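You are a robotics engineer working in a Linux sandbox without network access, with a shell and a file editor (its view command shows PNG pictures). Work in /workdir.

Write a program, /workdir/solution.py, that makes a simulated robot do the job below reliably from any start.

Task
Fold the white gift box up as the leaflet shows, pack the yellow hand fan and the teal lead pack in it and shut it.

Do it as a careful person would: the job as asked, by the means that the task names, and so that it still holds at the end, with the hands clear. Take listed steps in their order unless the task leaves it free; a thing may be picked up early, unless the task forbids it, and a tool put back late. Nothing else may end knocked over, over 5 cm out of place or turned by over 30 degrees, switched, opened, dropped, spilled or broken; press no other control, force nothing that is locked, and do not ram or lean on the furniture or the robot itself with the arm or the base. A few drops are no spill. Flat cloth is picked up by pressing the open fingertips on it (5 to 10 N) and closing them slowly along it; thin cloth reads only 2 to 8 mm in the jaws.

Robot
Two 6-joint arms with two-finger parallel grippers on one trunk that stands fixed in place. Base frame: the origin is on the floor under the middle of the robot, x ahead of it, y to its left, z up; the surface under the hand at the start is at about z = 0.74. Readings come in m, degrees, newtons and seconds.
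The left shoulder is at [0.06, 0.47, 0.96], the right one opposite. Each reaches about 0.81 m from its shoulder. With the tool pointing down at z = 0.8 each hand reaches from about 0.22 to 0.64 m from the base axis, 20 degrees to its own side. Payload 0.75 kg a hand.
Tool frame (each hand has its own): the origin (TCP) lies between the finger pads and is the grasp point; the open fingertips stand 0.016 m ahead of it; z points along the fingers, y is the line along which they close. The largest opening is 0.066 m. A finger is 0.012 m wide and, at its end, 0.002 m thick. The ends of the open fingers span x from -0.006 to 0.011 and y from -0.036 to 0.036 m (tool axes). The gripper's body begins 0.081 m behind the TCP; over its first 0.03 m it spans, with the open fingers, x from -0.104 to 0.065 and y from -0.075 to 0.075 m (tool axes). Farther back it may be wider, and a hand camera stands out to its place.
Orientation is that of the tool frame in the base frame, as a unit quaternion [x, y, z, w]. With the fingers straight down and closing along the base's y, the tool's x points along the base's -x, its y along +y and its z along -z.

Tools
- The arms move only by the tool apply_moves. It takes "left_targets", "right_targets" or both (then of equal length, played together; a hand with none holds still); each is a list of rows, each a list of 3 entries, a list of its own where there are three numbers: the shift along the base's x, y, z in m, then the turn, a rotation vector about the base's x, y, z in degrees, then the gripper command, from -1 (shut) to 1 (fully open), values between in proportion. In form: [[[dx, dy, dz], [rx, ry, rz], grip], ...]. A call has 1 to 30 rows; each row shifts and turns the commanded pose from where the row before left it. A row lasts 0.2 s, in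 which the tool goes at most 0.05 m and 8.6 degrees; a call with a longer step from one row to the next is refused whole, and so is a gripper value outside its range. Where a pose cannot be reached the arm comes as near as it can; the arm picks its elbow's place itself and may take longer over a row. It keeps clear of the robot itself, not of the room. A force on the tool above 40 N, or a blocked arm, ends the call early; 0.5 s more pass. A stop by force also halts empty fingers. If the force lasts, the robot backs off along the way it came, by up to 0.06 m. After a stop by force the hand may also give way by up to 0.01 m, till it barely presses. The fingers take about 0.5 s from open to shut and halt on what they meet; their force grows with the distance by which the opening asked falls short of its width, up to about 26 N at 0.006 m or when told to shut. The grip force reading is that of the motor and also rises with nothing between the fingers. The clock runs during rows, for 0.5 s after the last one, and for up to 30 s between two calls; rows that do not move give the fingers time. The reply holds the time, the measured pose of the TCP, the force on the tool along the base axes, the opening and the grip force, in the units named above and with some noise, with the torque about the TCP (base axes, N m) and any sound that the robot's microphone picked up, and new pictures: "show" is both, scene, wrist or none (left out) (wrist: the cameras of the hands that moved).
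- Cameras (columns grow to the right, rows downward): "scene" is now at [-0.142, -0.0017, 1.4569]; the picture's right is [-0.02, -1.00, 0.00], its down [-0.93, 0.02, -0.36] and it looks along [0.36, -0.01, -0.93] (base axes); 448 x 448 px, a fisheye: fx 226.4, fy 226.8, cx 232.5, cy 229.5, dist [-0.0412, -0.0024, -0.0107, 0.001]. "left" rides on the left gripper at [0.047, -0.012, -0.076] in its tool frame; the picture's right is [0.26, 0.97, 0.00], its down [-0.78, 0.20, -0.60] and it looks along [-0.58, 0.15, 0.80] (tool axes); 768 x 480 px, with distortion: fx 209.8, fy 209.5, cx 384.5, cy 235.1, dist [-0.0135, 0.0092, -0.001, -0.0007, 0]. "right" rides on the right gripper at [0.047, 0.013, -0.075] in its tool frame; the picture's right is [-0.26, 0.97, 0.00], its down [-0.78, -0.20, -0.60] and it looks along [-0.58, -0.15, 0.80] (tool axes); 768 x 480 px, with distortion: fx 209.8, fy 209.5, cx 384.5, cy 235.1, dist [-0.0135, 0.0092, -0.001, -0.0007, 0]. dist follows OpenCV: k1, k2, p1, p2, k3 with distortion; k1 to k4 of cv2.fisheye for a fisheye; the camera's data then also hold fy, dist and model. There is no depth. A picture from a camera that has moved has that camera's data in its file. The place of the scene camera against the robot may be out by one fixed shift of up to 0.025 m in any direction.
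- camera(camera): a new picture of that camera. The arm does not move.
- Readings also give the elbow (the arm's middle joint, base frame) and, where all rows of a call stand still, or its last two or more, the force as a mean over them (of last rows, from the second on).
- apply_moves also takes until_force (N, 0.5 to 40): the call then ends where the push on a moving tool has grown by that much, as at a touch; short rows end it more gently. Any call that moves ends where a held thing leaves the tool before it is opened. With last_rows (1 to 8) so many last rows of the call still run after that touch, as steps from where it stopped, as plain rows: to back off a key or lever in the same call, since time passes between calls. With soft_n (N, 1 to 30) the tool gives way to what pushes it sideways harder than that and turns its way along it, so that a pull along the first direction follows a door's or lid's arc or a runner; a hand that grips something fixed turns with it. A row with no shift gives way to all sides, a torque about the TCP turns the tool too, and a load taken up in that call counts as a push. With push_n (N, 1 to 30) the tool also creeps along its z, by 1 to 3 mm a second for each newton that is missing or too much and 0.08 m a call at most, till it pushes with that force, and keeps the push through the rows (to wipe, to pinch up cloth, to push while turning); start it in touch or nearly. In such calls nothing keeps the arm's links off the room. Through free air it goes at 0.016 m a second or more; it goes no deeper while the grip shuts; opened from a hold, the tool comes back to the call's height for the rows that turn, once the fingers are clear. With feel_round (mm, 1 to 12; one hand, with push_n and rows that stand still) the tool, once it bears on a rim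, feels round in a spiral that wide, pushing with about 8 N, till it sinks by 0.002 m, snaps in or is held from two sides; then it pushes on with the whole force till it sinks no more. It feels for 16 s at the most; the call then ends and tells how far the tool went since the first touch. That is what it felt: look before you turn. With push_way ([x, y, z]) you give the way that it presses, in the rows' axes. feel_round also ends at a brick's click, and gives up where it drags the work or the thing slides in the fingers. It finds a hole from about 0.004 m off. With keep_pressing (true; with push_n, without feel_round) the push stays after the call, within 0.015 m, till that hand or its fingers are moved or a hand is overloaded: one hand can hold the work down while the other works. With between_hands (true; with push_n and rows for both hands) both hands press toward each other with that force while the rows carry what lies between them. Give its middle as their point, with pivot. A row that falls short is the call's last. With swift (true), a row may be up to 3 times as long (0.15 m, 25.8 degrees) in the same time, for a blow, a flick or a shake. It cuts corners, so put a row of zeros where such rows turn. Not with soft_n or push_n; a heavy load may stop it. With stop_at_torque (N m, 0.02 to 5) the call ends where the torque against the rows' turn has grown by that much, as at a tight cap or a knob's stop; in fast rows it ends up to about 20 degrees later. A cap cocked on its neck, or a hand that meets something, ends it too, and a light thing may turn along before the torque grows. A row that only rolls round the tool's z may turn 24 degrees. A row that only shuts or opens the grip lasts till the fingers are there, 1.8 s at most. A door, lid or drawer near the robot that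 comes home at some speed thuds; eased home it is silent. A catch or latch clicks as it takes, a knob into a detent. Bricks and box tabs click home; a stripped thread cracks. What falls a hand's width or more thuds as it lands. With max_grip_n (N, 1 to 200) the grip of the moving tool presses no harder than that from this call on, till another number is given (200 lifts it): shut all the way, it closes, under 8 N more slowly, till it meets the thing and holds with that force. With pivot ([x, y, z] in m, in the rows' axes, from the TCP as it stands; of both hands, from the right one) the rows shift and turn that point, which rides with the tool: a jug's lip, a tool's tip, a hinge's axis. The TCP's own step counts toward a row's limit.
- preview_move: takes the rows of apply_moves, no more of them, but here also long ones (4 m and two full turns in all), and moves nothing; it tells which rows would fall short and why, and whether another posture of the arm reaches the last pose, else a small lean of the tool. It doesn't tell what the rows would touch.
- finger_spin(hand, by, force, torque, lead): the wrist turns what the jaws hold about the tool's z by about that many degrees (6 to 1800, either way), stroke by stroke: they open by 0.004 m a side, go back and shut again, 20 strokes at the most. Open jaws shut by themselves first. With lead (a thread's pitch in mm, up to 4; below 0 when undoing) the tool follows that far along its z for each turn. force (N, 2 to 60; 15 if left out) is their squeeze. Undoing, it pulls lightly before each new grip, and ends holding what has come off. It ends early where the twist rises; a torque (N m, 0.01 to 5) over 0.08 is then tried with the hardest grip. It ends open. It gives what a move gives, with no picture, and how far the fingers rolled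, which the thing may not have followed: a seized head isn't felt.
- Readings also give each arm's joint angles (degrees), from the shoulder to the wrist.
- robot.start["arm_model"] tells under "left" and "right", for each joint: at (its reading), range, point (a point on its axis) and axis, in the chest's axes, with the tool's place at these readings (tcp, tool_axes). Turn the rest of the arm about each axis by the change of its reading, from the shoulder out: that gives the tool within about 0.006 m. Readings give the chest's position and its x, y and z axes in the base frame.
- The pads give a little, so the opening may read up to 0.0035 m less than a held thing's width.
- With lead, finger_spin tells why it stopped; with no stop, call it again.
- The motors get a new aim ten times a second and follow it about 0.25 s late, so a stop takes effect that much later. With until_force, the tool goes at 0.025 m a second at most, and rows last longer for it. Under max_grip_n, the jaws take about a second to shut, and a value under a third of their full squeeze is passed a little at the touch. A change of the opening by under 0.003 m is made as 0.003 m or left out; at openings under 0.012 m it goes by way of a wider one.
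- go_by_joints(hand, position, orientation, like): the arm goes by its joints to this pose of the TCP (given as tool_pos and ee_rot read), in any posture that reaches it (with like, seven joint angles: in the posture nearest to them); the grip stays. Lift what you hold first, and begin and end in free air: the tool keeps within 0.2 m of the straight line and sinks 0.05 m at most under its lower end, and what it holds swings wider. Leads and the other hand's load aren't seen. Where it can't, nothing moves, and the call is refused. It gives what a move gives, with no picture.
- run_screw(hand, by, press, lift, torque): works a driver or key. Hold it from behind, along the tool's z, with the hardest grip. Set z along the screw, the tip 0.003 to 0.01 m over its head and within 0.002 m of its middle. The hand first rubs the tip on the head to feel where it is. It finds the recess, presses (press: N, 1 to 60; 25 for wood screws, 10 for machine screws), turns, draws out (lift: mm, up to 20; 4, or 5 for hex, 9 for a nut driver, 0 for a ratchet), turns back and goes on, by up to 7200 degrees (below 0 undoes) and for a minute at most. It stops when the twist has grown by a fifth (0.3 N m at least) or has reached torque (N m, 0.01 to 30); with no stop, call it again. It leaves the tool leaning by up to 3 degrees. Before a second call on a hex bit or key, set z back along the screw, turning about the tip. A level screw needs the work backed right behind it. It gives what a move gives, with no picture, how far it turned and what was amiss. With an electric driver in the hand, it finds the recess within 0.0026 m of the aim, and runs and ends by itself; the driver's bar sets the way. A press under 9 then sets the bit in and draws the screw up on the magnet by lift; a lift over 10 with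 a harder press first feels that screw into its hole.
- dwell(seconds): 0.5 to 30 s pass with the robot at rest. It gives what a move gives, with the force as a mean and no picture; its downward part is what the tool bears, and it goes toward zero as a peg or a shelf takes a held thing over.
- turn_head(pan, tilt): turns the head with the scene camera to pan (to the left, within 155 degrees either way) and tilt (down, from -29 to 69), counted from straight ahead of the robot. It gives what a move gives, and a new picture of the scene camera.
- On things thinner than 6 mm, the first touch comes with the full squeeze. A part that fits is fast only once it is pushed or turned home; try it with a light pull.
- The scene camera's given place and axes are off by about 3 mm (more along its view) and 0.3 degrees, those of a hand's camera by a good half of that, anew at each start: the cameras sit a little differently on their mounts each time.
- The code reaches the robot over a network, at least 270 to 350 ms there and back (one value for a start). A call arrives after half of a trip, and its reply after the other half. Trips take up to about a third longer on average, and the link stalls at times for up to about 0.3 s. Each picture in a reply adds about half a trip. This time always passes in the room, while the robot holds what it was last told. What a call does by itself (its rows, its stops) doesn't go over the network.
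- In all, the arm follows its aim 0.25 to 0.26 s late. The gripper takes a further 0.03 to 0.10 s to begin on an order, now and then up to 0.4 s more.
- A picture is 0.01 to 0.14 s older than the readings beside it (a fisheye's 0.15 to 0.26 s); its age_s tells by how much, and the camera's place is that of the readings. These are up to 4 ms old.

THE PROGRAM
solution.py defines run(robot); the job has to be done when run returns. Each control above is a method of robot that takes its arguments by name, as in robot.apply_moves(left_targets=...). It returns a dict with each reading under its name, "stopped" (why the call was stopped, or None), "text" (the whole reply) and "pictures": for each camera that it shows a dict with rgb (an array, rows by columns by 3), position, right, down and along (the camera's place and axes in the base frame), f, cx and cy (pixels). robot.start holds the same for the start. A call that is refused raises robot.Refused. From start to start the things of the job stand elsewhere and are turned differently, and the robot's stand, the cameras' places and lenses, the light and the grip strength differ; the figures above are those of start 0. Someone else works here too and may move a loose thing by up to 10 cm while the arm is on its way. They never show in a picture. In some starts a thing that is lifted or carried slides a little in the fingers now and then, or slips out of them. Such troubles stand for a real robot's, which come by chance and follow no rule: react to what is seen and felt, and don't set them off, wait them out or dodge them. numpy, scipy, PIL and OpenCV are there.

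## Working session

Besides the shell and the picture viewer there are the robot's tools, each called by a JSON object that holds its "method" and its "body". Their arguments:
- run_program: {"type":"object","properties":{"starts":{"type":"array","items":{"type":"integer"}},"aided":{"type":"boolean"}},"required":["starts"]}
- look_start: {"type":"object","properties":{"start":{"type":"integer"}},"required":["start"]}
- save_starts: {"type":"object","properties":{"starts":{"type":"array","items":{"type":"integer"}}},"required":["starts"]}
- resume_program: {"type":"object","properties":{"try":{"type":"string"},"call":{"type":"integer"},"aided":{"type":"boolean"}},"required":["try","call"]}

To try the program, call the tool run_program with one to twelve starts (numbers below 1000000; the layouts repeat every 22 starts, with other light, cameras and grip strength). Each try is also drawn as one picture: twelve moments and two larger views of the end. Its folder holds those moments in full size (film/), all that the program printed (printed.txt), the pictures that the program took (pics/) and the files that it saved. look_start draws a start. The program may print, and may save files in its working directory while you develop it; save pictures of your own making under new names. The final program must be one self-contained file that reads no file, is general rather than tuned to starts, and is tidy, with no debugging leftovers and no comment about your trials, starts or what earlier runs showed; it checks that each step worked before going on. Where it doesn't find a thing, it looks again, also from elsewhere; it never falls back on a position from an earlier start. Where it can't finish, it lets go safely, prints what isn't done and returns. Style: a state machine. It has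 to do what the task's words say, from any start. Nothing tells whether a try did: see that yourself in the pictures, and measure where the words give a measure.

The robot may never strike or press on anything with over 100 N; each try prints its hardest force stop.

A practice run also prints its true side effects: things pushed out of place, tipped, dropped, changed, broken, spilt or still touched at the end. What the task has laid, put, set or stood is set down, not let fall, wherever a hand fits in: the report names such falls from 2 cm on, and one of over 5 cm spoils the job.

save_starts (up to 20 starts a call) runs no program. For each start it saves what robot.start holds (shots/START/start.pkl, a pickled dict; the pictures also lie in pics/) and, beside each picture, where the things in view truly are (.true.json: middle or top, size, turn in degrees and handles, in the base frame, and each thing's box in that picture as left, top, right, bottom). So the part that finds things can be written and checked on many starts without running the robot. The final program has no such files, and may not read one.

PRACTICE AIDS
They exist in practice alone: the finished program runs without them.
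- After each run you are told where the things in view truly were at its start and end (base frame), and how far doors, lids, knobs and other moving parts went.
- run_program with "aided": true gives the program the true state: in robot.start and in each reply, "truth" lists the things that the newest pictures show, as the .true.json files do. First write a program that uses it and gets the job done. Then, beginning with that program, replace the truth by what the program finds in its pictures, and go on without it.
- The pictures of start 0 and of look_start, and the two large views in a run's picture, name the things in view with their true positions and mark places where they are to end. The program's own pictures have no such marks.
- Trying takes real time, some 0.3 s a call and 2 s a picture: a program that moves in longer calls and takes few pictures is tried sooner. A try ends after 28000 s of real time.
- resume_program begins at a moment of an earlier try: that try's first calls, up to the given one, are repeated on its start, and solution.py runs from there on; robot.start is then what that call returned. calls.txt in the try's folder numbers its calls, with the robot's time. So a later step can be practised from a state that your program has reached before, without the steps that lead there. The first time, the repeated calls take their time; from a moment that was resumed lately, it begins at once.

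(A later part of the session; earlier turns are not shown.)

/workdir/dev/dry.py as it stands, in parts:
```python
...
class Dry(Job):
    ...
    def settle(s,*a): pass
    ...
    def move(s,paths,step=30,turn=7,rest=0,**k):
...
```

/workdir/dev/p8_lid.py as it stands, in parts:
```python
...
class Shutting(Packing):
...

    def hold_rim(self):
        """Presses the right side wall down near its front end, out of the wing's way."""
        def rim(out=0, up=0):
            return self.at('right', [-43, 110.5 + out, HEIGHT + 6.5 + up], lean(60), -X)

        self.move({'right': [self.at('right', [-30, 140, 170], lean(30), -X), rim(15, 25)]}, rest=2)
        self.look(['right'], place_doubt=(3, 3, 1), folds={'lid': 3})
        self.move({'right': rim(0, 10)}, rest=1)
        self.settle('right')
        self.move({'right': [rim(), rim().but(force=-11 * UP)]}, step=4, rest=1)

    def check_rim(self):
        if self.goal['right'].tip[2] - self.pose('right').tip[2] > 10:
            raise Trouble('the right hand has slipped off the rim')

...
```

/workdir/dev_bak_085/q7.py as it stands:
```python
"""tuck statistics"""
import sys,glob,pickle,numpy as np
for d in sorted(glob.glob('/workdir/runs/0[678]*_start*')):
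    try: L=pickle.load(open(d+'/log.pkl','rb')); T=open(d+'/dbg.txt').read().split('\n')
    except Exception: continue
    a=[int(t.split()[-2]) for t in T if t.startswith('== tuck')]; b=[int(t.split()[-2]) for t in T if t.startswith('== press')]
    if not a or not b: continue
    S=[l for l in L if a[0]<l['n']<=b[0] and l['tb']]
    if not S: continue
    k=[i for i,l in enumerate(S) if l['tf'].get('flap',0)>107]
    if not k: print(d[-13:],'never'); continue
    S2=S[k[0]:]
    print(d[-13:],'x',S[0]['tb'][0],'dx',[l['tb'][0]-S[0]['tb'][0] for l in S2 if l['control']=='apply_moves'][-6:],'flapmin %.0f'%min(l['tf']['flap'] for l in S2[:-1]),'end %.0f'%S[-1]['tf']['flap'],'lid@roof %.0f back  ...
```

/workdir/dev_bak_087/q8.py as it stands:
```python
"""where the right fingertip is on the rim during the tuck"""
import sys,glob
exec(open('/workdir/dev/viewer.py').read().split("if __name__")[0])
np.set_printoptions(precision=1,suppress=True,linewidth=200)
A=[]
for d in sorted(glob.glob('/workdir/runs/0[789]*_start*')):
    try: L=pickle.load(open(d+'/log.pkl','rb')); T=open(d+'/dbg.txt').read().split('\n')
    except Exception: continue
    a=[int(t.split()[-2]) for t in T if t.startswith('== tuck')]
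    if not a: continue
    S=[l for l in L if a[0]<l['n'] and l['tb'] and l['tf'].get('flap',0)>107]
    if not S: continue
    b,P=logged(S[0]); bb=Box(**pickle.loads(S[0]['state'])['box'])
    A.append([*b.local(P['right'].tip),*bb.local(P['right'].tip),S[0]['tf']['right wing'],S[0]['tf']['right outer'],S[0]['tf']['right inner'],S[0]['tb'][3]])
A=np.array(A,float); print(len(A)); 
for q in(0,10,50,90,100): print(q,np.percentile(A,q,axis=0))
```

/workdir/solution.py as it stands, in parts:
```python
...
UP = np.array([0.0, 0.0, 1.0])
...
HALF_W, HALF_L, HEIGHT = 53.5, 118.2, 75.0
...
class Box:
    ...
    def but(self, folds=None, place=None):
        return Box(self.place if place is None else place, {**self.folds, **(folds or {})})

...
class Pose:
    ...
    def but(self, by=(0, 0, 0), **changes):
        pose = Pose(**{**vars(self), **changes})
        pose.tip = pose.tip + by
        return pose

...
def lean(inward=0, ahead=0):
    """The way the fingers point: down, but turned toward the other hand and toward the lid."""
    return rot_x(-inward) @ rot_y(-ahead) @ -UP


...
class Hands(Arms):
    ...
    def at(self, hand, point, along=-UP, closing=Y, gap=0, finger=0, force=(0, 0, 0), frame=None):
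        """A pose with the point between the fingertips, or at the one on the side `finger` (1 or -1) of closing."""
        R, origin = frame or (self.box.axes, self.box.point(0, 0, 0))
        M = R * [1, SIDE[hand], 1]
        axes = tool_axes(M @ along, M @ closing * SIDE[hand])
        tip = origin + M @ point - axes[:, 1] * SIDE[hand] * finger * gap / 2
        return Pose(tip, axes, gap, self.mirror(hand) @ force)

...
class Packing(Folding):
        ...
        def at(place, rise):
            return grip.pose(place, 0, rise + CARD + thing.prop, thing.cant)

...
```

```bash
cd /workdir && cat dev/p2_box.py && sed -n 1,290p dev/p3_see.py
```

```text
# ---------------------------------------------------------------- the box
# Box frame: origin under the middle of the floor, x toward the lid, y to the left.

CARD = 1.5
HALF_W, HALF_L, HEIGHT = 53.5, 118.2, 75.0


def _panels():
    """name -> (parent, point on the hinge, way the flat panel runs from the hinge, outline)."""
    def both(half):
        return half + [(x, -y) for x, y in half[::-1]]

    ear = [(126.5, 116), (124.5, 139), (112.5, 164), (58, 164), (55.3, 160), (55.3, 116)]
    wing = [(229, 110), (204, 175.5), (175, 175.5), (158, 165), (146, 152), (136, 137), (131, 123), (129.5, 110)]
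    panels = {
        'floor': (None, (0, 0), (0, 0), both([(-53.5, 118.2), (53.5, 118.2)])),
        'front': ('floor', (-53.5, 0), (-1, 0), both([(-128.5, 116), (-53.5, 116)])),
        'back': ('floor', (53.5, 0), (1, 0), both([(53.5, 116), (128.5, 116)])),
        'lid': ('back', (128.5, 0), (1, 0), both([(128.5, 110), (233, 110)])),
        'flap': ('lid', (233, 0), (1, 0), both([(233, 106.5), (281, 106.5), (296, 100), (302.5, 85)])),
    }
    for hand, s in SIDE.items():
        for name, parent, y, outline in (
                ('front ear', 'front', 116, [(-x, y) for x, y in ear]),
                ('back ear', 'back', 116, ear),
                ('wing', 'lid', 110, wing),
                ('outer', 'floor', 118.2, [(-54, 118.2), (-54, 193.3), (54, 193.3), (54, 118.2)]),
                ('top', hand + ' outer', 193.3, [(-51.5, 193.3), (-51.5, 198), (51.5, 198), (51.5, 193.3)]),
                ('inner', hand + ' top', 198, [(-51, 198), (-48.5, 271.5), (48.5, 271.5), (51, 198)])):
            panels[hand + ' ' + name] = (parent, (0, s * y), (0, s), [(x, s * y) for x, y in outline])
    return {name: (parent, np.array([*hinge, 0.0]), np.array([*out, 0.0]), np.array(outline, float))
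            for name, (parent, hinge, out, outline) in panels.items()}


PANELS = _panels()
NAMES = list(PANELS)
FOLDS = NAMES[1:]


def _edge_samples():
    """Points along the panels' edges: panel number, place, outward direction and whether it is a cut edge."""
    rows = []
    for i, (parent, hinge, out, outline) in enumerate(PANELS.values()):
        hinges = [(hinge, out)] + [p[1:3] for p in PANELS.values() if p[0] == NAMES[i]]
        for a, b in zip(outline, np.roll(outline, -1, axis=0)):
            length = np.linalg.norm(b - a)
            normal = unit([b[1] - a[1], a[0] - b[0]])
            normal *= np.sign(normal @ (a - outline.mean(0)))
            if length < 10:
                continue
            for t in np.arange(3, length - 2, 5) / length:
                at = a + t * (b - a)
                crease = any(abs((at - h[:2]) @ o[:2]) < 0.5 and o.any() for h, o in hinges)
                notch = at[0] < -128 and abs(at[1]) < 12
                tab = abs(at[1]) > 271 and 17 < abs(at[0]) < 39
                if not notch and not tab:
                    rows.append((i, *at, *normal, not crease))
    rows = np.array(rows)
    flat = np.zeros((len(rows), 1))
    return rows[:, 0].astype(int), np.c_[rows[:, 1:3], flat], np.c_[rows[:, 3:5], flat], rows[:, 5] > 0


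EDGE_PANEL, EDGE_AT, EDGE_OUT, EDGE_CUT = _edge_samples()


def lineage(name):
    return [name] + lineage(PANELS[name][0]) if name else []


CARRIES = np.array([[fold in lineage(name) for fold in FOLDS] for name in NAMES])


class Box:
    """Where the box lies (x, y, yaw) and how far each crease is folded."""

    def __init__(self, place, folds=None):
        self.place = np.array(place, float)
        self.folds = dict(folds or dict.fromkeys(FOLDS, 0.0))

    def but(self, folds=None, place=None):
        return Box(self.place if place is None else place, {**self.folds, **(folds or {})})

    def on_the_way(self, place, count):
        """The box at so many even stages of a slide to another place."""
        return [self.but(place=stage) for stage in np.linspace(self.place, place, count)]

    @property
    def axes(self):
        return rot_z(self.place[2])

    def point(self, x, y, z):
        return self.axes @ [x, y, z] + [self.place[0], self.place[1], TABLE]

    def local(self, p):
        return (p - self.point(0, 0, 0)) @ self.axes

    def frames(self):
        """name -> (R, t) that takes a point of the flat blank's middle plane to the room."""
        frames = {'floor': (self.axes, self.point(0, 0, CARD / 2))}
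        for name in FOLDS:
            parent, hinge, out, _ = PANELS[name]
            R, t = frames[parent]
            turn = (rot_y(-out[0] * self.folds[name]) if out[0] else rot_x(out[1] * self.folds[name]))
            frames[name] = (R @ turn, t + R @ (hinge - turn @ hinge))
        return frames


def first_hit(frames, origin, through):
    """How far each ray from origin goes till it meets card, as a share of the way to its point `through`."""
    nearest = np.full(len(through), np.inf)
    for name, (R, t) in frames.items():
        start, way = (origin - t) @ R, (through - origin) @ R
        share = -start[2] / np.where(np.abs(way[:, 2]) < 1e-9, 1e-9, way[:, 2])
        at = start[:2] + share[:, None] * way[:, :2]
        outline = PANELS[name][3]
        side = np.roll(outline, -1, axis=0) - outline
        cross = side[:, 0] * (at[:, 1:] - outline[:, 1]) - side[:, 1] * (at[:, :1] - outline[:, 0])
        inside = ((cross >= 0).all(1) | (cross <= 0).all(1)) & (share > 0)
        nearest = np.where(inside, np.minimum(nearest, share), nearest)
    return nearest


# ---------------------------------------------------------------- seeing

def is_mat(c):
    return (c[..., 1] > 1.3 * c[..., 0] + 3) & (c[..., 1] > 1.02 * c[..., 2]) & (c[..., 0] < 95)


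def is_card(c, mat):
    """Without colour, and lighter than the robot's own grey, going by how light the mat is."""
    return (c[..., 0] > 0.78 * c[..., 1]) & (c[..., 2] > 0.68 * c[..., 1]) & (c[..., 1] > 0.78 * mat[1])


class View:
    """One picture, with the camera's pose as it was read and as it is reckoned to be."""

    def __init__(self, name, reply):
        picture = reply['pictures'][name]
        self.name, self.lens = name, picture
        self.rgb = cv2.GaussianBlur(np.asarray(picture['rgb'], np.float32), (0, 0), 0.7)
        u, _, v = np.linalg.svd(np.array([picture['right'], picture['down'], picture['along']]).T)
        self.read = (np.array(picture['position']) * 1000, u @ v)
        self.at, self.axes = self.read
        self.joints = joint_readings(reply, name) if name in HANDS else None
        self.slack = np.zeros(6)
        mat = self.rgb[is_mat(self.rgb)]
        self.mat = np.median(mat, axis=0) if len(mat) > 500 else np.array([40.0, 90.0, 65.0])

    def corrected(self, error):
        """The camera's pose, given the errors of the joints' zeros and of its mount."""
        at, axes = self.read
        if self.joints is None:
            return at + error[:3], to_matrix(error[3:]) @ axes
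        p0, R0 = forward(self.name, self.joints)
        p, R = forward(self.name, self.joints + error[:6])
        return p + R @ ((at - p0) @ R0 + error[6:9]), R @ to_matrix(error[9:]) @ R0.T @ axes

    def locate(self, error):
        at, axes = self.corrected(error)
        self.at, self.axes = at + self.slack[:3], to_matrix(self.slack[3:]) @ axes

    def pixels(self, points):
        return self.through_lens((np.asarray(points) - self.at) @ self.axes)

    def through_lens(self, q):
        d = self.lens['dist']
        if self.lens['model'] == 'fisheye':
            r = np.hypot(q[..., 0], q[..., 1]) + 1e-9
            angle = np.arctan2(r, q[..., 2])
            k = angle * np.polyval([d[3], d[2], d[1], d[0], 1], angle ** 2) / r
            x, y = q[..., 0] * k, q[..., 1] * k
        else:
            depth = np.maximum(q[..., 2], 0.01)
            a, b = q[..., 0] / depth, q[..., 1] / depth
            r2 = np.minimum(a * a + b * b, 9)
            k = np.polyval([d[4], d[1], d[0], 1], r2)
            x = a * k + 2 * d[2] * a * b + d[3] * (r2 + 2 * a * a)
            y = b * k + d[2] * (r2 + 2 * b * b) + 2 * d[3] * a * b
        return np.stack([self.lens['cx'] + self.lens['f'] * x, self.lens['cy'] + self.lens['fy'] * y], -1)

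    def colours(self, pixels):
        pixels = np.clip(pixels, -50, 2000).astype(np.float32)
        return cv2.remap(self.rgb, pixels[..., 0], pixels[..., 1], cv2.INTER_LINEAR)

    def from_above(self, xs, ys, height):
        x, y = np.meshgrid(xs, ys, indexing='ij')
        return self.colours(self.pixels(np.stack([x, y, np.full_like(x, TABLE + height)], -1)))


def joint_readings(reply, hand):
    return np.array(reply[hand + '_joint angles'])[[0, 1, 3, 4, 5, 6]]


def find_blank(view):
    """Rough place of the flat blank in a picture of the scene camera, or None."""
    step, reach = 4.0, 85
    xs, ys = np.arange(-200, 1000, step), np.arange(-700, 700, step)
    top = view.from_above(xs, ys, CARD)
    mat = is_mat(top)
    card = is_card(top, view.mat) & (cv2.blur(mat.astype(np.float32), (61, 61)) > 0.03)
    evidence = card.astype(np.float32) - mat
    best = (0.45, None)
    for yaw in range(-180, 180, 3):
        shape = np.zeros((2 * reach + 1, 2 * reach + 1), np.uint8)
        for *_, outline in PANELS.values():
            cells = (outline @ rot_z(yaw)[:2, :2].T)[:, ::-1] / step + reach
            cv2.fillPoly(shape, [np.round(cells).astype(np.int32)], 1)
        pattern = 2.0 * shape - cv2.dilate(shape, np.ones((13, 13)))
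        score = cv2.matchTemplate(evidence, pattern.astype(np.float32), cv2.TM_CCORR) / np.abs(pattern).sum()
        i, j = np.unravel_index(score.argmax(), score.shape)
        if score[i, j] > best[0]:
            best = (score[i, j], Box([xs[i + reach], ys[j + reach], yaw]))
    return best[1]


def fingertip_pixels(views):
    """The near corners of the two open fingertips, from several pictures of one hand's camera."""
    view = views[0]
    lightest = np.max([v.rgb[..., 1] for v in views], axis=0)
    found = []
    for s in (1, -1):
        guess = np.round(fingertip_guess(view, s, np.zeros(12))).astype(int)
        patch = lightest[guess[1] - 16:guess[1] + 17, guess[0] - 16:guess[0] + 17]
        patch = cv2.resize(patch, None, fx=4, fy=4, interpolation=cv2.INTER_LINEAR)
        dark, light = np.percentile(patch, (4, 70))
        v, u = np.nonzero(patch < (dark + light) / 2)
        outward = (-0.7 * s, -0.7) if s * SIDE[view.name] < 0 else (-0.25 * s, -0.97)
        k = np.argmax(u * outward[0] + v * outward[1])
        clear = light > 2.2 * dark and 4 < u[k] < 128 and 4 < v[k] < 128
        found.append(guess - 16 + (np.array([u[k], v[k]]) + 0.5) / 4 - 0.5 if clear else None)
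    return found


def fingertip_guess(view, s, error):
    p, R = forward(view.name, view.joints + error[:6])
    at, axes = view.corrected(error)
    return view.through_lens((p + R @ [8.5, 33.0 * s, 16.0] - at) @ axes)


def model_edges(view, frames):
    """The edge samples in view: their numbers, places, pixels, pixel normals, and whether card lies behind."""
    R = np.array([frames[name][0] for name in NAMES])[EDGE_PANEL]
    at = np.einsum('nij,nj->ni', R, EDGE_AT) + np.array([frames[name][1] for name in NAMES])[EDGE_PANEL]
    out, face = np.einsum('nij,nj->ni', R, EDGE_OUT), R[:, :, 2]
    facing = (face * unit(view.at - at)).sum(1)
    at = at + face * np.sign(facing)[:, None] * CARD / 2
    pixel = view.pixels(at)
    along = unit(view.pixels(at + np.cross(face, out)) - pixel)
    normal = view.pixels(at + out) - pixel
    normal = unit(normal - along * (normal * along).sum(1)[:, None])
    height, width = view.rgb.shape[:2]
    distance = np.linalg.norm(at - view.at, axis=1)
    seen = ((np.abs(facing) > 0.12) & ((at - view.at) @ view.axes[:, 2] > 0.3 * distance)
            & (pixel > 4).all(1) & (pixel < [width - 5, height - 5]).all(1))
    k = np.nonzero(seen)[0]
    aside = unit(out[k] - unit(at[k] - view.at) * (out[k] * unit(at[k] - view.at)).sum(1)[:, None]) * 3
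    hidden = first_hit(frames, view.at, at[k]) < 1 - 8 / distance[k]
    behind = first_hit(frames, view.at, at[k] + aside) < np.inf
    k, behind = k[~hidden], behind[~hidden]
    return k, at[k], pixel[k], normal[k], behind


def match_edges(view, frames, reach):
    """For each edge sample, where the picture shows the edge: number, place, normal and miss in pixels."""
    k, at, pixel, normal, behind = model_edges(view, frames)
    k, at, pixel, normal = k[~behind], at[~behind], pixel[~behind], normal[~behind]
    if not len(k):
        return k, at, normal, np.zeros(0)
    steps = np.arange(-reach - 4, reach + 4.1, 0.5)
    profile = view.colours(pixel[:, None] + steps[:, None] * normal[:, None])
    drop = profile[:, 6:-10, 0] - profile[:, 10:-6, 0]
    drop *= is_card(profile[:, :-16], view.mat) & is_mat(profile[:, 16:])
    rows, best = np.arange(len(k)), drop.argmax(1)
    good = (drop[rows, best] > 15) & (best > 0) & (best < drop.shape[1] - 1)
    best = np.clip(best, 1, drop.shape[1] - 2)
    a, b, c = drop[rows, best - 1], drop[rows, best], drop[rows, best + 1]
    miss = steps[8:-8][best] + 0.25 * (a - c) / np.minimum(a - 2 * b + c, -1e-6) * ((a > 0) & (c > 0))
    return k[good], at[good], normal[good], miss[good]


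class Sight:
    """Fits the box model to pictures, and learns on the way how far the arms and cameras are out."""

    PRIOR = {'left': [1.5, 1.5, 1.5, 3, 3, 3, 2, 2, 2, 0.25, 0.25, 0.25], 'scene': [15, 15, 15, 0.3, 0.3, 0.3]}
    PRIOR['right'] = PRIOR['left']
    SLACK = np.array([0.7, 0.7, 0.7, 0.12, 0.12, 0.12])

    def __init__(self):
        self.error = {name: np.zeros(len(prior)) for name, prior in self.PRIOR.items()}
        self.fingertips = {}

    def _camera_slope(self, view):
        """How the camera's pose changes with each error."""
        error = self.error[view.name]
        at, axes = view.corrected(error)
        moved = [view.corrected(error + 0.01 * e) for e in np.eye(len(error))]
        return np.array([np.r_[a - at, to_vector(R @ axes.T)] for a, R in moved]).T / 0.01

    def _fingertip_rows(self, hand):
        view, found = self.fingertips[hand]
        error = self.error[hand]
        for s, pixel in zip((1, -1), found):
            if pixel is not None:
                guess = fingertip_guess(view, s, error)
                moved = np.array([fingertip_guess(view, s, error + 0.01 * e) for e in np.eye(12)])
                yield (moved - guess).T / 0.01, pixel - guess

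    def fit(self, views, box, reaches, place_doubt=(30, 30, 10), fold_doubt=None, learn=False):
        """Moves box onto the pictures. Gives the number of edge points that agree."""
        start, fold_doubt = box.but(), fold_doubt or {}
        names = list(self.PRIOR) if learn else []
        doubt = [place_doubt, [fold_doubt.get(name, 0.01) for name in FOLDS]]
        doubt += [self.PRIOR[name] for name in names] + [self.SLACK] * len(views)
        ends = np.cumsum([len(d) for d in doubt])
        span = [slice(end - len(d), end) for end, d in zip(ends, doubt)]
        weight = 1 / np.concatenate(doubt) ** 2
        for reach in reaches:
            off = [box.place - start.place, [box.folds[name] - start.folds[name] for name in FOLDS]]
            off = np.concatenate(off + [self.error[name] for name in names] + [v.slack for v in views])
            frames, slopes, misses = box.frames(), [], []
            for view, own in zip(views, span[-len(views):]):
                view.locate(self.error[view.name])
                k, at, normal, miss = match_edges(view, frames, reach)
                pixel = view.pixels(at)
                shift = np.stack([((view.pixels(at + 0.1 * e) - pixel) * normal).sum(1) / 0.1 for e in np.eye(3)], 1)

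                def turn(centre):
                    return np.radians(np.cross(at - centre, shift))

                slope = np.zeros((len(k), len(off)))
                slope[:, :3] = np.c_[shift[:, :2], turn(box.point(0, 0, 0))[:, 2]]
                for j, name in enumerate(FOLDS):
                    R, t = frames[name]
                    axis = R @ np.cross(PANELS[name][2], UP)
                    slope[:, 3 + j] = turn(R @ PANELS[name][1] + t) @ axis * CARRIES[EDGE_PANEL[k], j]
                slope[:, own] = -np.c_[shift, turn(view.at)]
                if learn:
                    slope[:, span[2 + names.index(view.name)]] = slope[:, own] @ self._camera_slope(view)
                slopes.append(slope)
                misses.append(miss)
            slope, miss = np.vstack(slopes), np.concatenate(misses)
            fixed, pull = np.diag(weight), -weight * off
            for hand in self.fingertips if learn else ():
                block = span[2 + names.index(hand)]
                for rows, gap in self._fingertip_rows(hand):
                    fixed[block, block] += rows.T @ rows / 0.7 ** 2
                    pull[block] += rows.T @ gap / 0.7 ** 2
            step = np.zeros(len(off))
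            for scale in np.geomspace(reach, max(reach / 8, 0.6), 6):
                trust = 1 / (1 + ((miss - slope @ step) / scale) ** 2) ** 2
                step = np.linalg.solve(fixed + (slope.T * trust) @ slope, pull + slope.T @ (trust * miss))
            box.place += step[:3]
            for name, change in zip(FOLDS, step[span[1]]):
                box.folds[name] += change
            for name, block in zip(names, span[2:]):
                self.error[name] = self.error[name] + step[block]
            for view, own in zip(views, span[-len(views):]):
                view.slack = view.slack + step[own]
        for view in views:
            view.locate(self.error[view.name])
        return int((np.abs(miss - slope @ step) < 1.2).sum())


class Outlines:
    """Card and mat as each camera sees them on the table's plane, to compare with the shadows of a box there."""

    STEP = 3.0
    XS, YS = np.arange(170, 590, STEP), np.arange(-480, 480, STEP)

    def __init__(self, views):
        self.views, self.evidence = views, []
        for view in views:
            top = view.from_above(self.XS, self.YS, 0)
            clear_of_trunk = (self.XS > 245) | (view.at[0] > TRUNK_X)
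            self.evidence.append((is_card(top, view.mat) & clear_of_trunk[:, None]).astype(np.int8) - is_mat(top))

    def score(self, box):
        """Card less mat within the shadows; corners under the table count against the box."""
        corners = [PANELS[name][3] @ R[:, :2].T + t for name, (R, t) in box.frames().items()]
        points, ends = np.vstack(corners), np.cumsum([len(c) for c in corners])
        score = -2 * np.maximum(TABLE - 3 - points[:, 2], 0).sum()
        for view, evidence in zip(self.views, self.evidence):
            cast = view.at + (points - view.at) * (view.at[2] - TABLE) / np.maximum(view.at[2] - points[:, 2:], 20)
            cells = np.round((cast[:, 1::-1] - [self.YS[0], self.XS[0]]) * 16 / self.STEP).astype(np.int32)
            shadow = np.zeros(evidence.shape, np.uint8)
            for panel in np.split(cells, ends[:-1]):
                cv2.fillConvexPoly(shadow, panel, 1, shift=4)
            score += evidence[shadow > 0].sum()
        return score

    def search(self, box, folds):
        """The box moved, and with these folds changed, to fit best: by drawing ever closer round the best guesses."""
        def guess(values):
            return box.but(dict(zip(folds, values[3:])), values[:3])

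        def merit(values):
            return self.score(guess(values)) - 12 * np.sum(((values - start) / doubt) ** 2)

        start = np.array([*box.place, *(box.folds[name] for name in folds)])
        doubt, random = np.array([45.0, 45.0, 14.0] + [25.0] * len(folds)), np.random.default_rng(0)
        middle, spread = start, np.diag(doubt ** 2)
        for _ in range(12):
            guesses = sorted([middle, *random.multivariate_normal(middle, spread, 30 + 12 * len(start))], key=merit)
            best = np.array(guesses[-len(guesses) // 6:])
            spread = 0.85 * np.cov(best.T) + 0.15 * spread
            middle = best.mean(0)
        return guess(middle)
```

```bash
cd /workdir; cat dev/q7.py dev/q8.py dev/q9.py
```

```text
"""tuck statistics"""
import sys,glob
exec(open('/workdir/dev/viewer.py').read().split("if __name__")[0])
np.set_printoptions(precision=1,suppress=True,linewidth=200)
for d in sorted(glob.glob(f'/workdir/runs/{sys.argv[1]}*_start*')):
    try: L=pickle.load(open(d+'/log.pkl','rb')); T=open(d+'/dbg.txt').read().split('\n')
    except Exception: continue
    a=[int(t.split()[-2]) for t in T if t.startswith('== tuck')]; b=[int(t.split()[-2]) for t in T if t.startswith('== press')]
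    if not a or not b: continue
    S=[l for l in L if a[0]<l['n']<=b[0] and l['tb']]
    k=[i for i,l in enumerate(S) if l['tag'].startswith('lower')][0]-1
    bx,P=logged(S[k]); S2=[l for l in S[k:] if l['control']=='apply_moves']
    lag=[logged(l)[1]['left'].tip[2]-l['goal']['left']['tip'][2] for l in S2[1:-1]]
    print(d.split('start')[1].rjust(3),'rim',bx.local(P['right'].tip).round(),'rw %.0f'%S[k]['tf']['right wing'],'dx',S2[-1]['tb'][0]-S[0]['tb'][0],'lid',*['%.0f'%l['tf']['lid'] for l in S2],'| flap',*['%.0f'%l['tf']['flap'] for l in S2],'| lag',*['%.0f'%x for x in lag],'| stops',sum(bool(l['r']['stopped']) for l in S[k:]))
"""fingertip in the true flap frame during swing and tuck"""
import sys,glob
exec(open('/workdir/dev/viewer.py').read().split("if __name__")[0])
np.set_printoptions(precision=1,suppress=True,linewidth=200)
for d in sorted(glob.glob(f'/workdir/runs/{sys.argv[1]}*')):
    L=pickle.load(open(d+'/log.pkl','rb')); print(d)
    for l in L:
        if l['control']!='apply_moves' or not l['tag'].startswith(('swing_lid','tuck_flap')): continue
        bx,P=logged(l); p=P['left']; R,t=bx.frames()['flap']
        tips=[(p.tip+s*p.axes[:,1]*p.gap/2-t)@R-[233,0,0] for s in(1,-1)]
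        tip=max(tips,key=lambda x:x[0])
        print(l['n'],l['tag'][:9],tip,'g%.0f'%p.gap,'back %.0f lid %.0f flap %.0f'%(l['tf']['back'],l['tf']['lid']+90,l['tf']['flap']),l['tb'])
"""holder landing: believed y at landing, after the look, and by truth"""
import sys,glob
exec(open('/workdir/dev/viewer.py').read().split("if __name__")[0])
np.set_printoptions(precision=1,suppress=True,linewidth=200)
for d in sorted(glob.glob(f'/workdir/runs/{sys.argv[1]}*')):
    L=pickle.load(open(d+'/log.pkl','rb')); o=[]
    def bel(l): return Box(**pickle.loads(l['state'])['box']).local(logged(l)[1]['right'].tip)
    H=[i for i,l in enumerate(L) if l['tag'].startswith('hold_rim')]
    T=[i for i,l in enumerate(L) if l['tag'].startswith('tuck_flap')]
    if not H or not T: continue
    H=[i for i in H if i<T[0]]
    print(d.split('start')[1].rjust(3),*[bel(L[i]) for i in H],'| before look',bel(L[T[0]-4]),'after',bel(L[T[0]]),'true',logged(L[T[0]])[0].local(logged(L[T[0]])[1]['right'].tip))
```

```bash
cd /workdir && cp -r dev dev_bak_090 2>/dev/null; python3 - <<'EOF'
import re
p='dev/p8_lid.py'; s=open(p).read()
a=s.index('    def hold_rim'); b=s.index('    def check_rim')
s=s[:a]+'''    def hold_rim(self):
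        """Presses the right side wall down near its front end, out of the wing's way."""
        def rim(out=0, up=0):
            return self.at('right', [-45, 109.5 + out, HEIGHT + 6.5 + up], lean(45), -X)

        self.move({'right': [self.at('right', [-30, 140, 170], lean(30), -X), rim(15, 25), rim(0, 10)]}, rest=1)
        self.settle('right')
        self.move({'right': [rim(), rim().but(force=-11 * UP)]}, step=4, rest=1)

'''+s[b:]
open(p,'w').write(s)
EOF
grep -n "def hold_rim" -A10 dev_bak_085/p8_lid.py; ls runs/086_start*/ | head -20; grep -n "def hold_rim" -A10 runs/086_start*/solution.py 2>/dev/null | head -14; cat dev/dall; cat dev/dry.py
```

```text
74:    def hold_rim(self):
75-        """Presses the right side wall down by its front end, out of the wing's way."""
76-        rim = self.at('right', [-45, 108, HEIGHT + 7.5], lean(67), -X)
77-        above = self.at('right', [-30, 140, 170], lean(30), -X)
78-        self.move({'right': [above, rim.but(self.mirror('right') @ [0, 15, 25]), rim.but(10 * UP)]}, rest=1)
79-        self.settle('right')
80-        self.move({'right': [rim, rim.but(force=-11 * UP)]}, step=4, rest=1)
81-
82-    def swing_lid(self):
83-        """Takes the lid over by the flap, and swings it over the box while creasing the flap."""
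84-        grip = partial(self.flap_grip, 55, self.box.folds['flap'])
runs/086_start100/:
calls.txt
dbg.txt
film
film.png
log.pkl
pics
printed.txt
solution.py

runs/086_start102/:
calls.txt
dbg.txt
film
film.png
log.pkl
pics
printed.txt
solution.py

runs/086_start100/solution.py:1638:    def hold_rim(self):
runs/086_start100/solution.py-1639-        """Presses the right side wall down by its front end, with fingers so steep that the wing slides past them."""
runs/086_start100/solution.py-1640-        rim = self.at('right', [-45, 109, HEIGHT + 6.5], lean(45), -X)
runs/086_start100/solution.py-1641-        above = self.at('right', [-30, 140, 170], lean(30), -X)
runs/086_start100/solution.py-1642-        self.move({'right': [above, rim.but(self.mirror('right') @ [0, 15, 25]), rim.but(10 * UP)]}, rest=1)
runs/086_start100/solution.py-1643-        self.settle('right')
runs/086_start100/solution.py-1644-        self.move({'right': [rim, rim.but(force=-11 * UP)]}, step=4, rest=1)
runs/086_start100/solution.py-1645-
runs/086_start100/solution.py-1646-    def swing_lid(self):
runs/086_start100/solution.py-1647-        """Takes the lid over by the flap, and swings it over the box while creasing the flap."""
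runs/086_start100/solution.py-1648-        grip = partial(self.flap_grip, 55, self.box.folds['flap'])
--
runs/086_start102/solution.py:1638:    def hold_rim(self):
runs/086_start102/solution.py-1639-        """Presses the right side wall down by its front end, with fingers so steep that the wing slides past them."""
#!/bin/bash
# dall LAYOUTS STEPS : dry runs, two at a time
cd /workdir; echo $1 | tr ',' '\n' | xargs -P2 -I{} sh -c "OMP_NUM_THREADS=1 timeout 120 python3 dev/dry.py {} '$2' > /tmp/dry_{}.txt 2>&1"; for i in $(echo $1 | tr ',' ' '); do grep -v '^time' /tmp/dry_$i.txt | cut -c1-220; done
"""dry.py x,y,yaw|all step,step [eyes] [moves] : kinematic dry run, reports reach and clearance, draws the end pose of moves"""
import sys,os
exec(open(os.path.dirname(os.path.abspath(__file__))+'/viewer.py').read().split("if __name__")[0])
for f in('p5_hands','p6_job','p7_pack','p8_lid','p9_run'): exec(open(f'{D}/{f}.py').read())
np.set_printoptions(precision=0,suppress=True,linewidth=200)
exec('def caller'+open(D+'/dbg.py').read().split('def caller')[1].split('OUT=')[0])
LAY=[(365,-142,-29),(305,-15,-31),(312,18,4),(331,29,-7),(338,-105,30),(341,78,-24),(259,34,-14),(337,9,-9),(296,-35,-16),(299,-58,-15),(323,2,-30),(291,80,13),(318,58,-6),(332,-47,0),(254,22,5),(297,-46,2),(283,-63,-4),(281,18,-10),(287,-13,-6),(329,-56,24),(282,-70,-24),(286,-5,-23)]
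TH=[((522,285,-55),(353,-448,29)),((439,250,139),(326,-320,-145)),((448,446,-15),(440,-285,-155)),((549,343,13),(421,-259,108)),((510,328,47),(312,-442,-11)),((553,484,107),(510,-275,-106)),((428,422,74),(420,-283,80)),((540,305,-92),(391,-346,-88)),((388,401,90),(542,-295,-152)),((451,248,-67),(295,-485,-116)),((339,397,154),(363,-354,-33)),((433,377,113),(486,-211,34)),((437,383,13),(570,-195,61)),((507,245,-12),(480,-331,77)),((250,371,147),(374,-389,-11)),((504,304,-79),(413,-484,146)),((380,341,-58),(405,-329,-14)),((514,338,-45),(490,-234,69)),((450,432,-149),(424,-341,107)),((431,339,126),(320,-406,152)),((406,406,-71),(278,-391,-70)),((312,425,110),(352,-410,-48))]
class Dry(Job):
    def __init__(s,place):
        s.box=s.plan=Box(place); s.clicks=0; s.ims=[]; s.t=0; s.n=0; s.eyes=''; s.only=None; s.shape=None; s.mute=False; s.places={}; s.latched=set(); s.creased=set(); s.load=None
        s.near,s.far=sorted(HANDS,key=lambda h:np.linalg.norm(s.wing_grip(h,s.box).tip-shoulder(h)))
        s.goal={h:lookout(h,310,SIDE[h]*130+np.clip(place[1],-60,60),110,50,30) for h in HANDS}; s.q={h:s.goal[h].joints(h) for h in HANDS}
        s.reply={'text':'click','stopped':None}
    def pose(s,h): return s.goal[h]
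    def settle(s,*a): pass
    def recover(s,*a): pass
    def view(s,c): return s
    def seek(s,t):
        for x,y,spin in((330,380,0),(380,160,0),(460,480,45),(330,300,90))[:int(os.environ.get('S',1))]: s.travel({h:lookout(h,x,y*k,230,spin) for h,k in SIDE.items()})
        return s.true[t]
    def lies_still(s,*a): return True
    def bedded(s,*a): return True
    def seen_inside(s,t):
        try: Job.seen_inside(s,t)
        except AttributeError: s.go_aside('left')
        return True
    def lid_is_past(s,a): return True
    def verify(s,*a): s.box=s.plan
    def holds(s,*a): return True
    def pinches(s,*a): return True
    def roof_angles(s): return Job.roof_angles(s)[0],120
    def gap(s,h): return max(s.goal[h].gap,9)
    def call(s,*a,**k): pass
    def look(s,*a,**k): pass
    def inspect(s,*a,**k): s.box=s.plan
    def move(s,paths,step=30,turn=7,rest=0,**k):
        tag=caller(); s.n+=1; s.clicks+=1; W={}; free='travel' in tag or 'let_go' in tag; s.shape=None if free else s.plan if 0 else None
        paths={h:p if isinstance(p,list) else [p] for h,p in paths.items()}
        B=box_solids(s.shape if s.shape and not free else s.box)
        for i in range(max(map(len,paths.values()))):
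            legs={h:(s.goal[h],p[min(i,len(p)-1)]) for h,p in paths.items()}
            n=1+int(max(max(np.linalg.norm(b.tip-a.tip)/step,np.linalg.norm(to_vector(b.axes@a.axes.T))/turn) for a,b in legs.values())); s.t+=n*.2
            for j in range(1,n+1):
                for h,(a,b) in legs.items():
                    s.goal[h]=a.toward(b,j/n); q=s.goal[h].joints(h,s.q[h])
                    if q is None: W[h+' UNREACH']=s.goal[h].tip; continue
                    if (q<JOINT_MIN).any() or (q>JOINT_MAX).any() or np.abs(q-s.q[h]).max()>60: W[h+' LIMIT']=q.round()
                    if q[4]<15: W[h+' singular']=min(W.get(h+' singular',99),round(q[4]))
                    if q[2]<30: W[h+' stretched']=round(q[2])
                    s.q[h]=q
                if (j==n or j%3==0) and not s.mute:
                    S={h:hand_solids(s.goal[h],h) for h in HANDS}
                    hits=[('L'+a,'R'+b,d) for a,b,d in near(S['left'],S['right'],24)]
                    for h in paths:
                        hits+=[(h[0]+a,b,d) for a,b,d in near(S[h],ROOM,22) if not(b=='table' and(a[0]=='f' or d>12))]
                        if free: hits+=[(h[0]+a,b,d) for a,b,d in near(S[h],B,3) if not(a[0]=='f' and b=='floor')]
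                    for a,b,d in hits: W[a+'/'+b]=min(W.get(a+'/'+b,99),d)
        s.t+=0.9+rest*.2
        for h in HANDS if not s.mute else():
            for a,b,d in near(hand_solids(s.goal[h],h),B,5):
                if os.environ.get('F') and(a[0]!='f' or a=='fore'): W[h[0]+a+'/'+b]=d
        if W and not s.mute: print(' ',s.n,tag,str(W).replace("'",'').replace('array',''))
        if(s.only is None and not free) or s.n in(s.only or()): s.ims+=[draw(s.shape if s.shape and not free else s.box,s.goal,s.box.axes@EYES[e],text='%d %s'%(s.n,tag),size=(260,240),scale=.6) for e in s.eyes if not s.mute]
        if free: s.shape=None
        return True
if __name__=='__main__':
    a=sys.argv[1]
    for place in LAY if a=='all' else [LAY[int(i)] for i in a.split(',')]:
        m=Dry(place); m.true=dict(zip((HAND_FAN,LEAD_PACK),np.array(TH[LAY.index(place)],float))); m.eyes=sys.argv[3] if len(sys.argv)>3 else ''; print(LAY.index(place),place)
        if len(sys.argv)>4: m.only=list(map(int,sys.argv[4:]))
        names=still_to_do('clear the table'); loud=sys.argv[2].split(',')
        for k,name in enumerate(names):
            m.mute=not any(w in name for w in loud); STATES[name][0](m)
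            if not any(w in n for w in loud for n in names[k+1:]): break
    print('time',round(m.t))
    if m.ims: sheet(m.ims,5 if len(m.eyes)==1 else 6 if len(m.eyes)==3 else 4)
```

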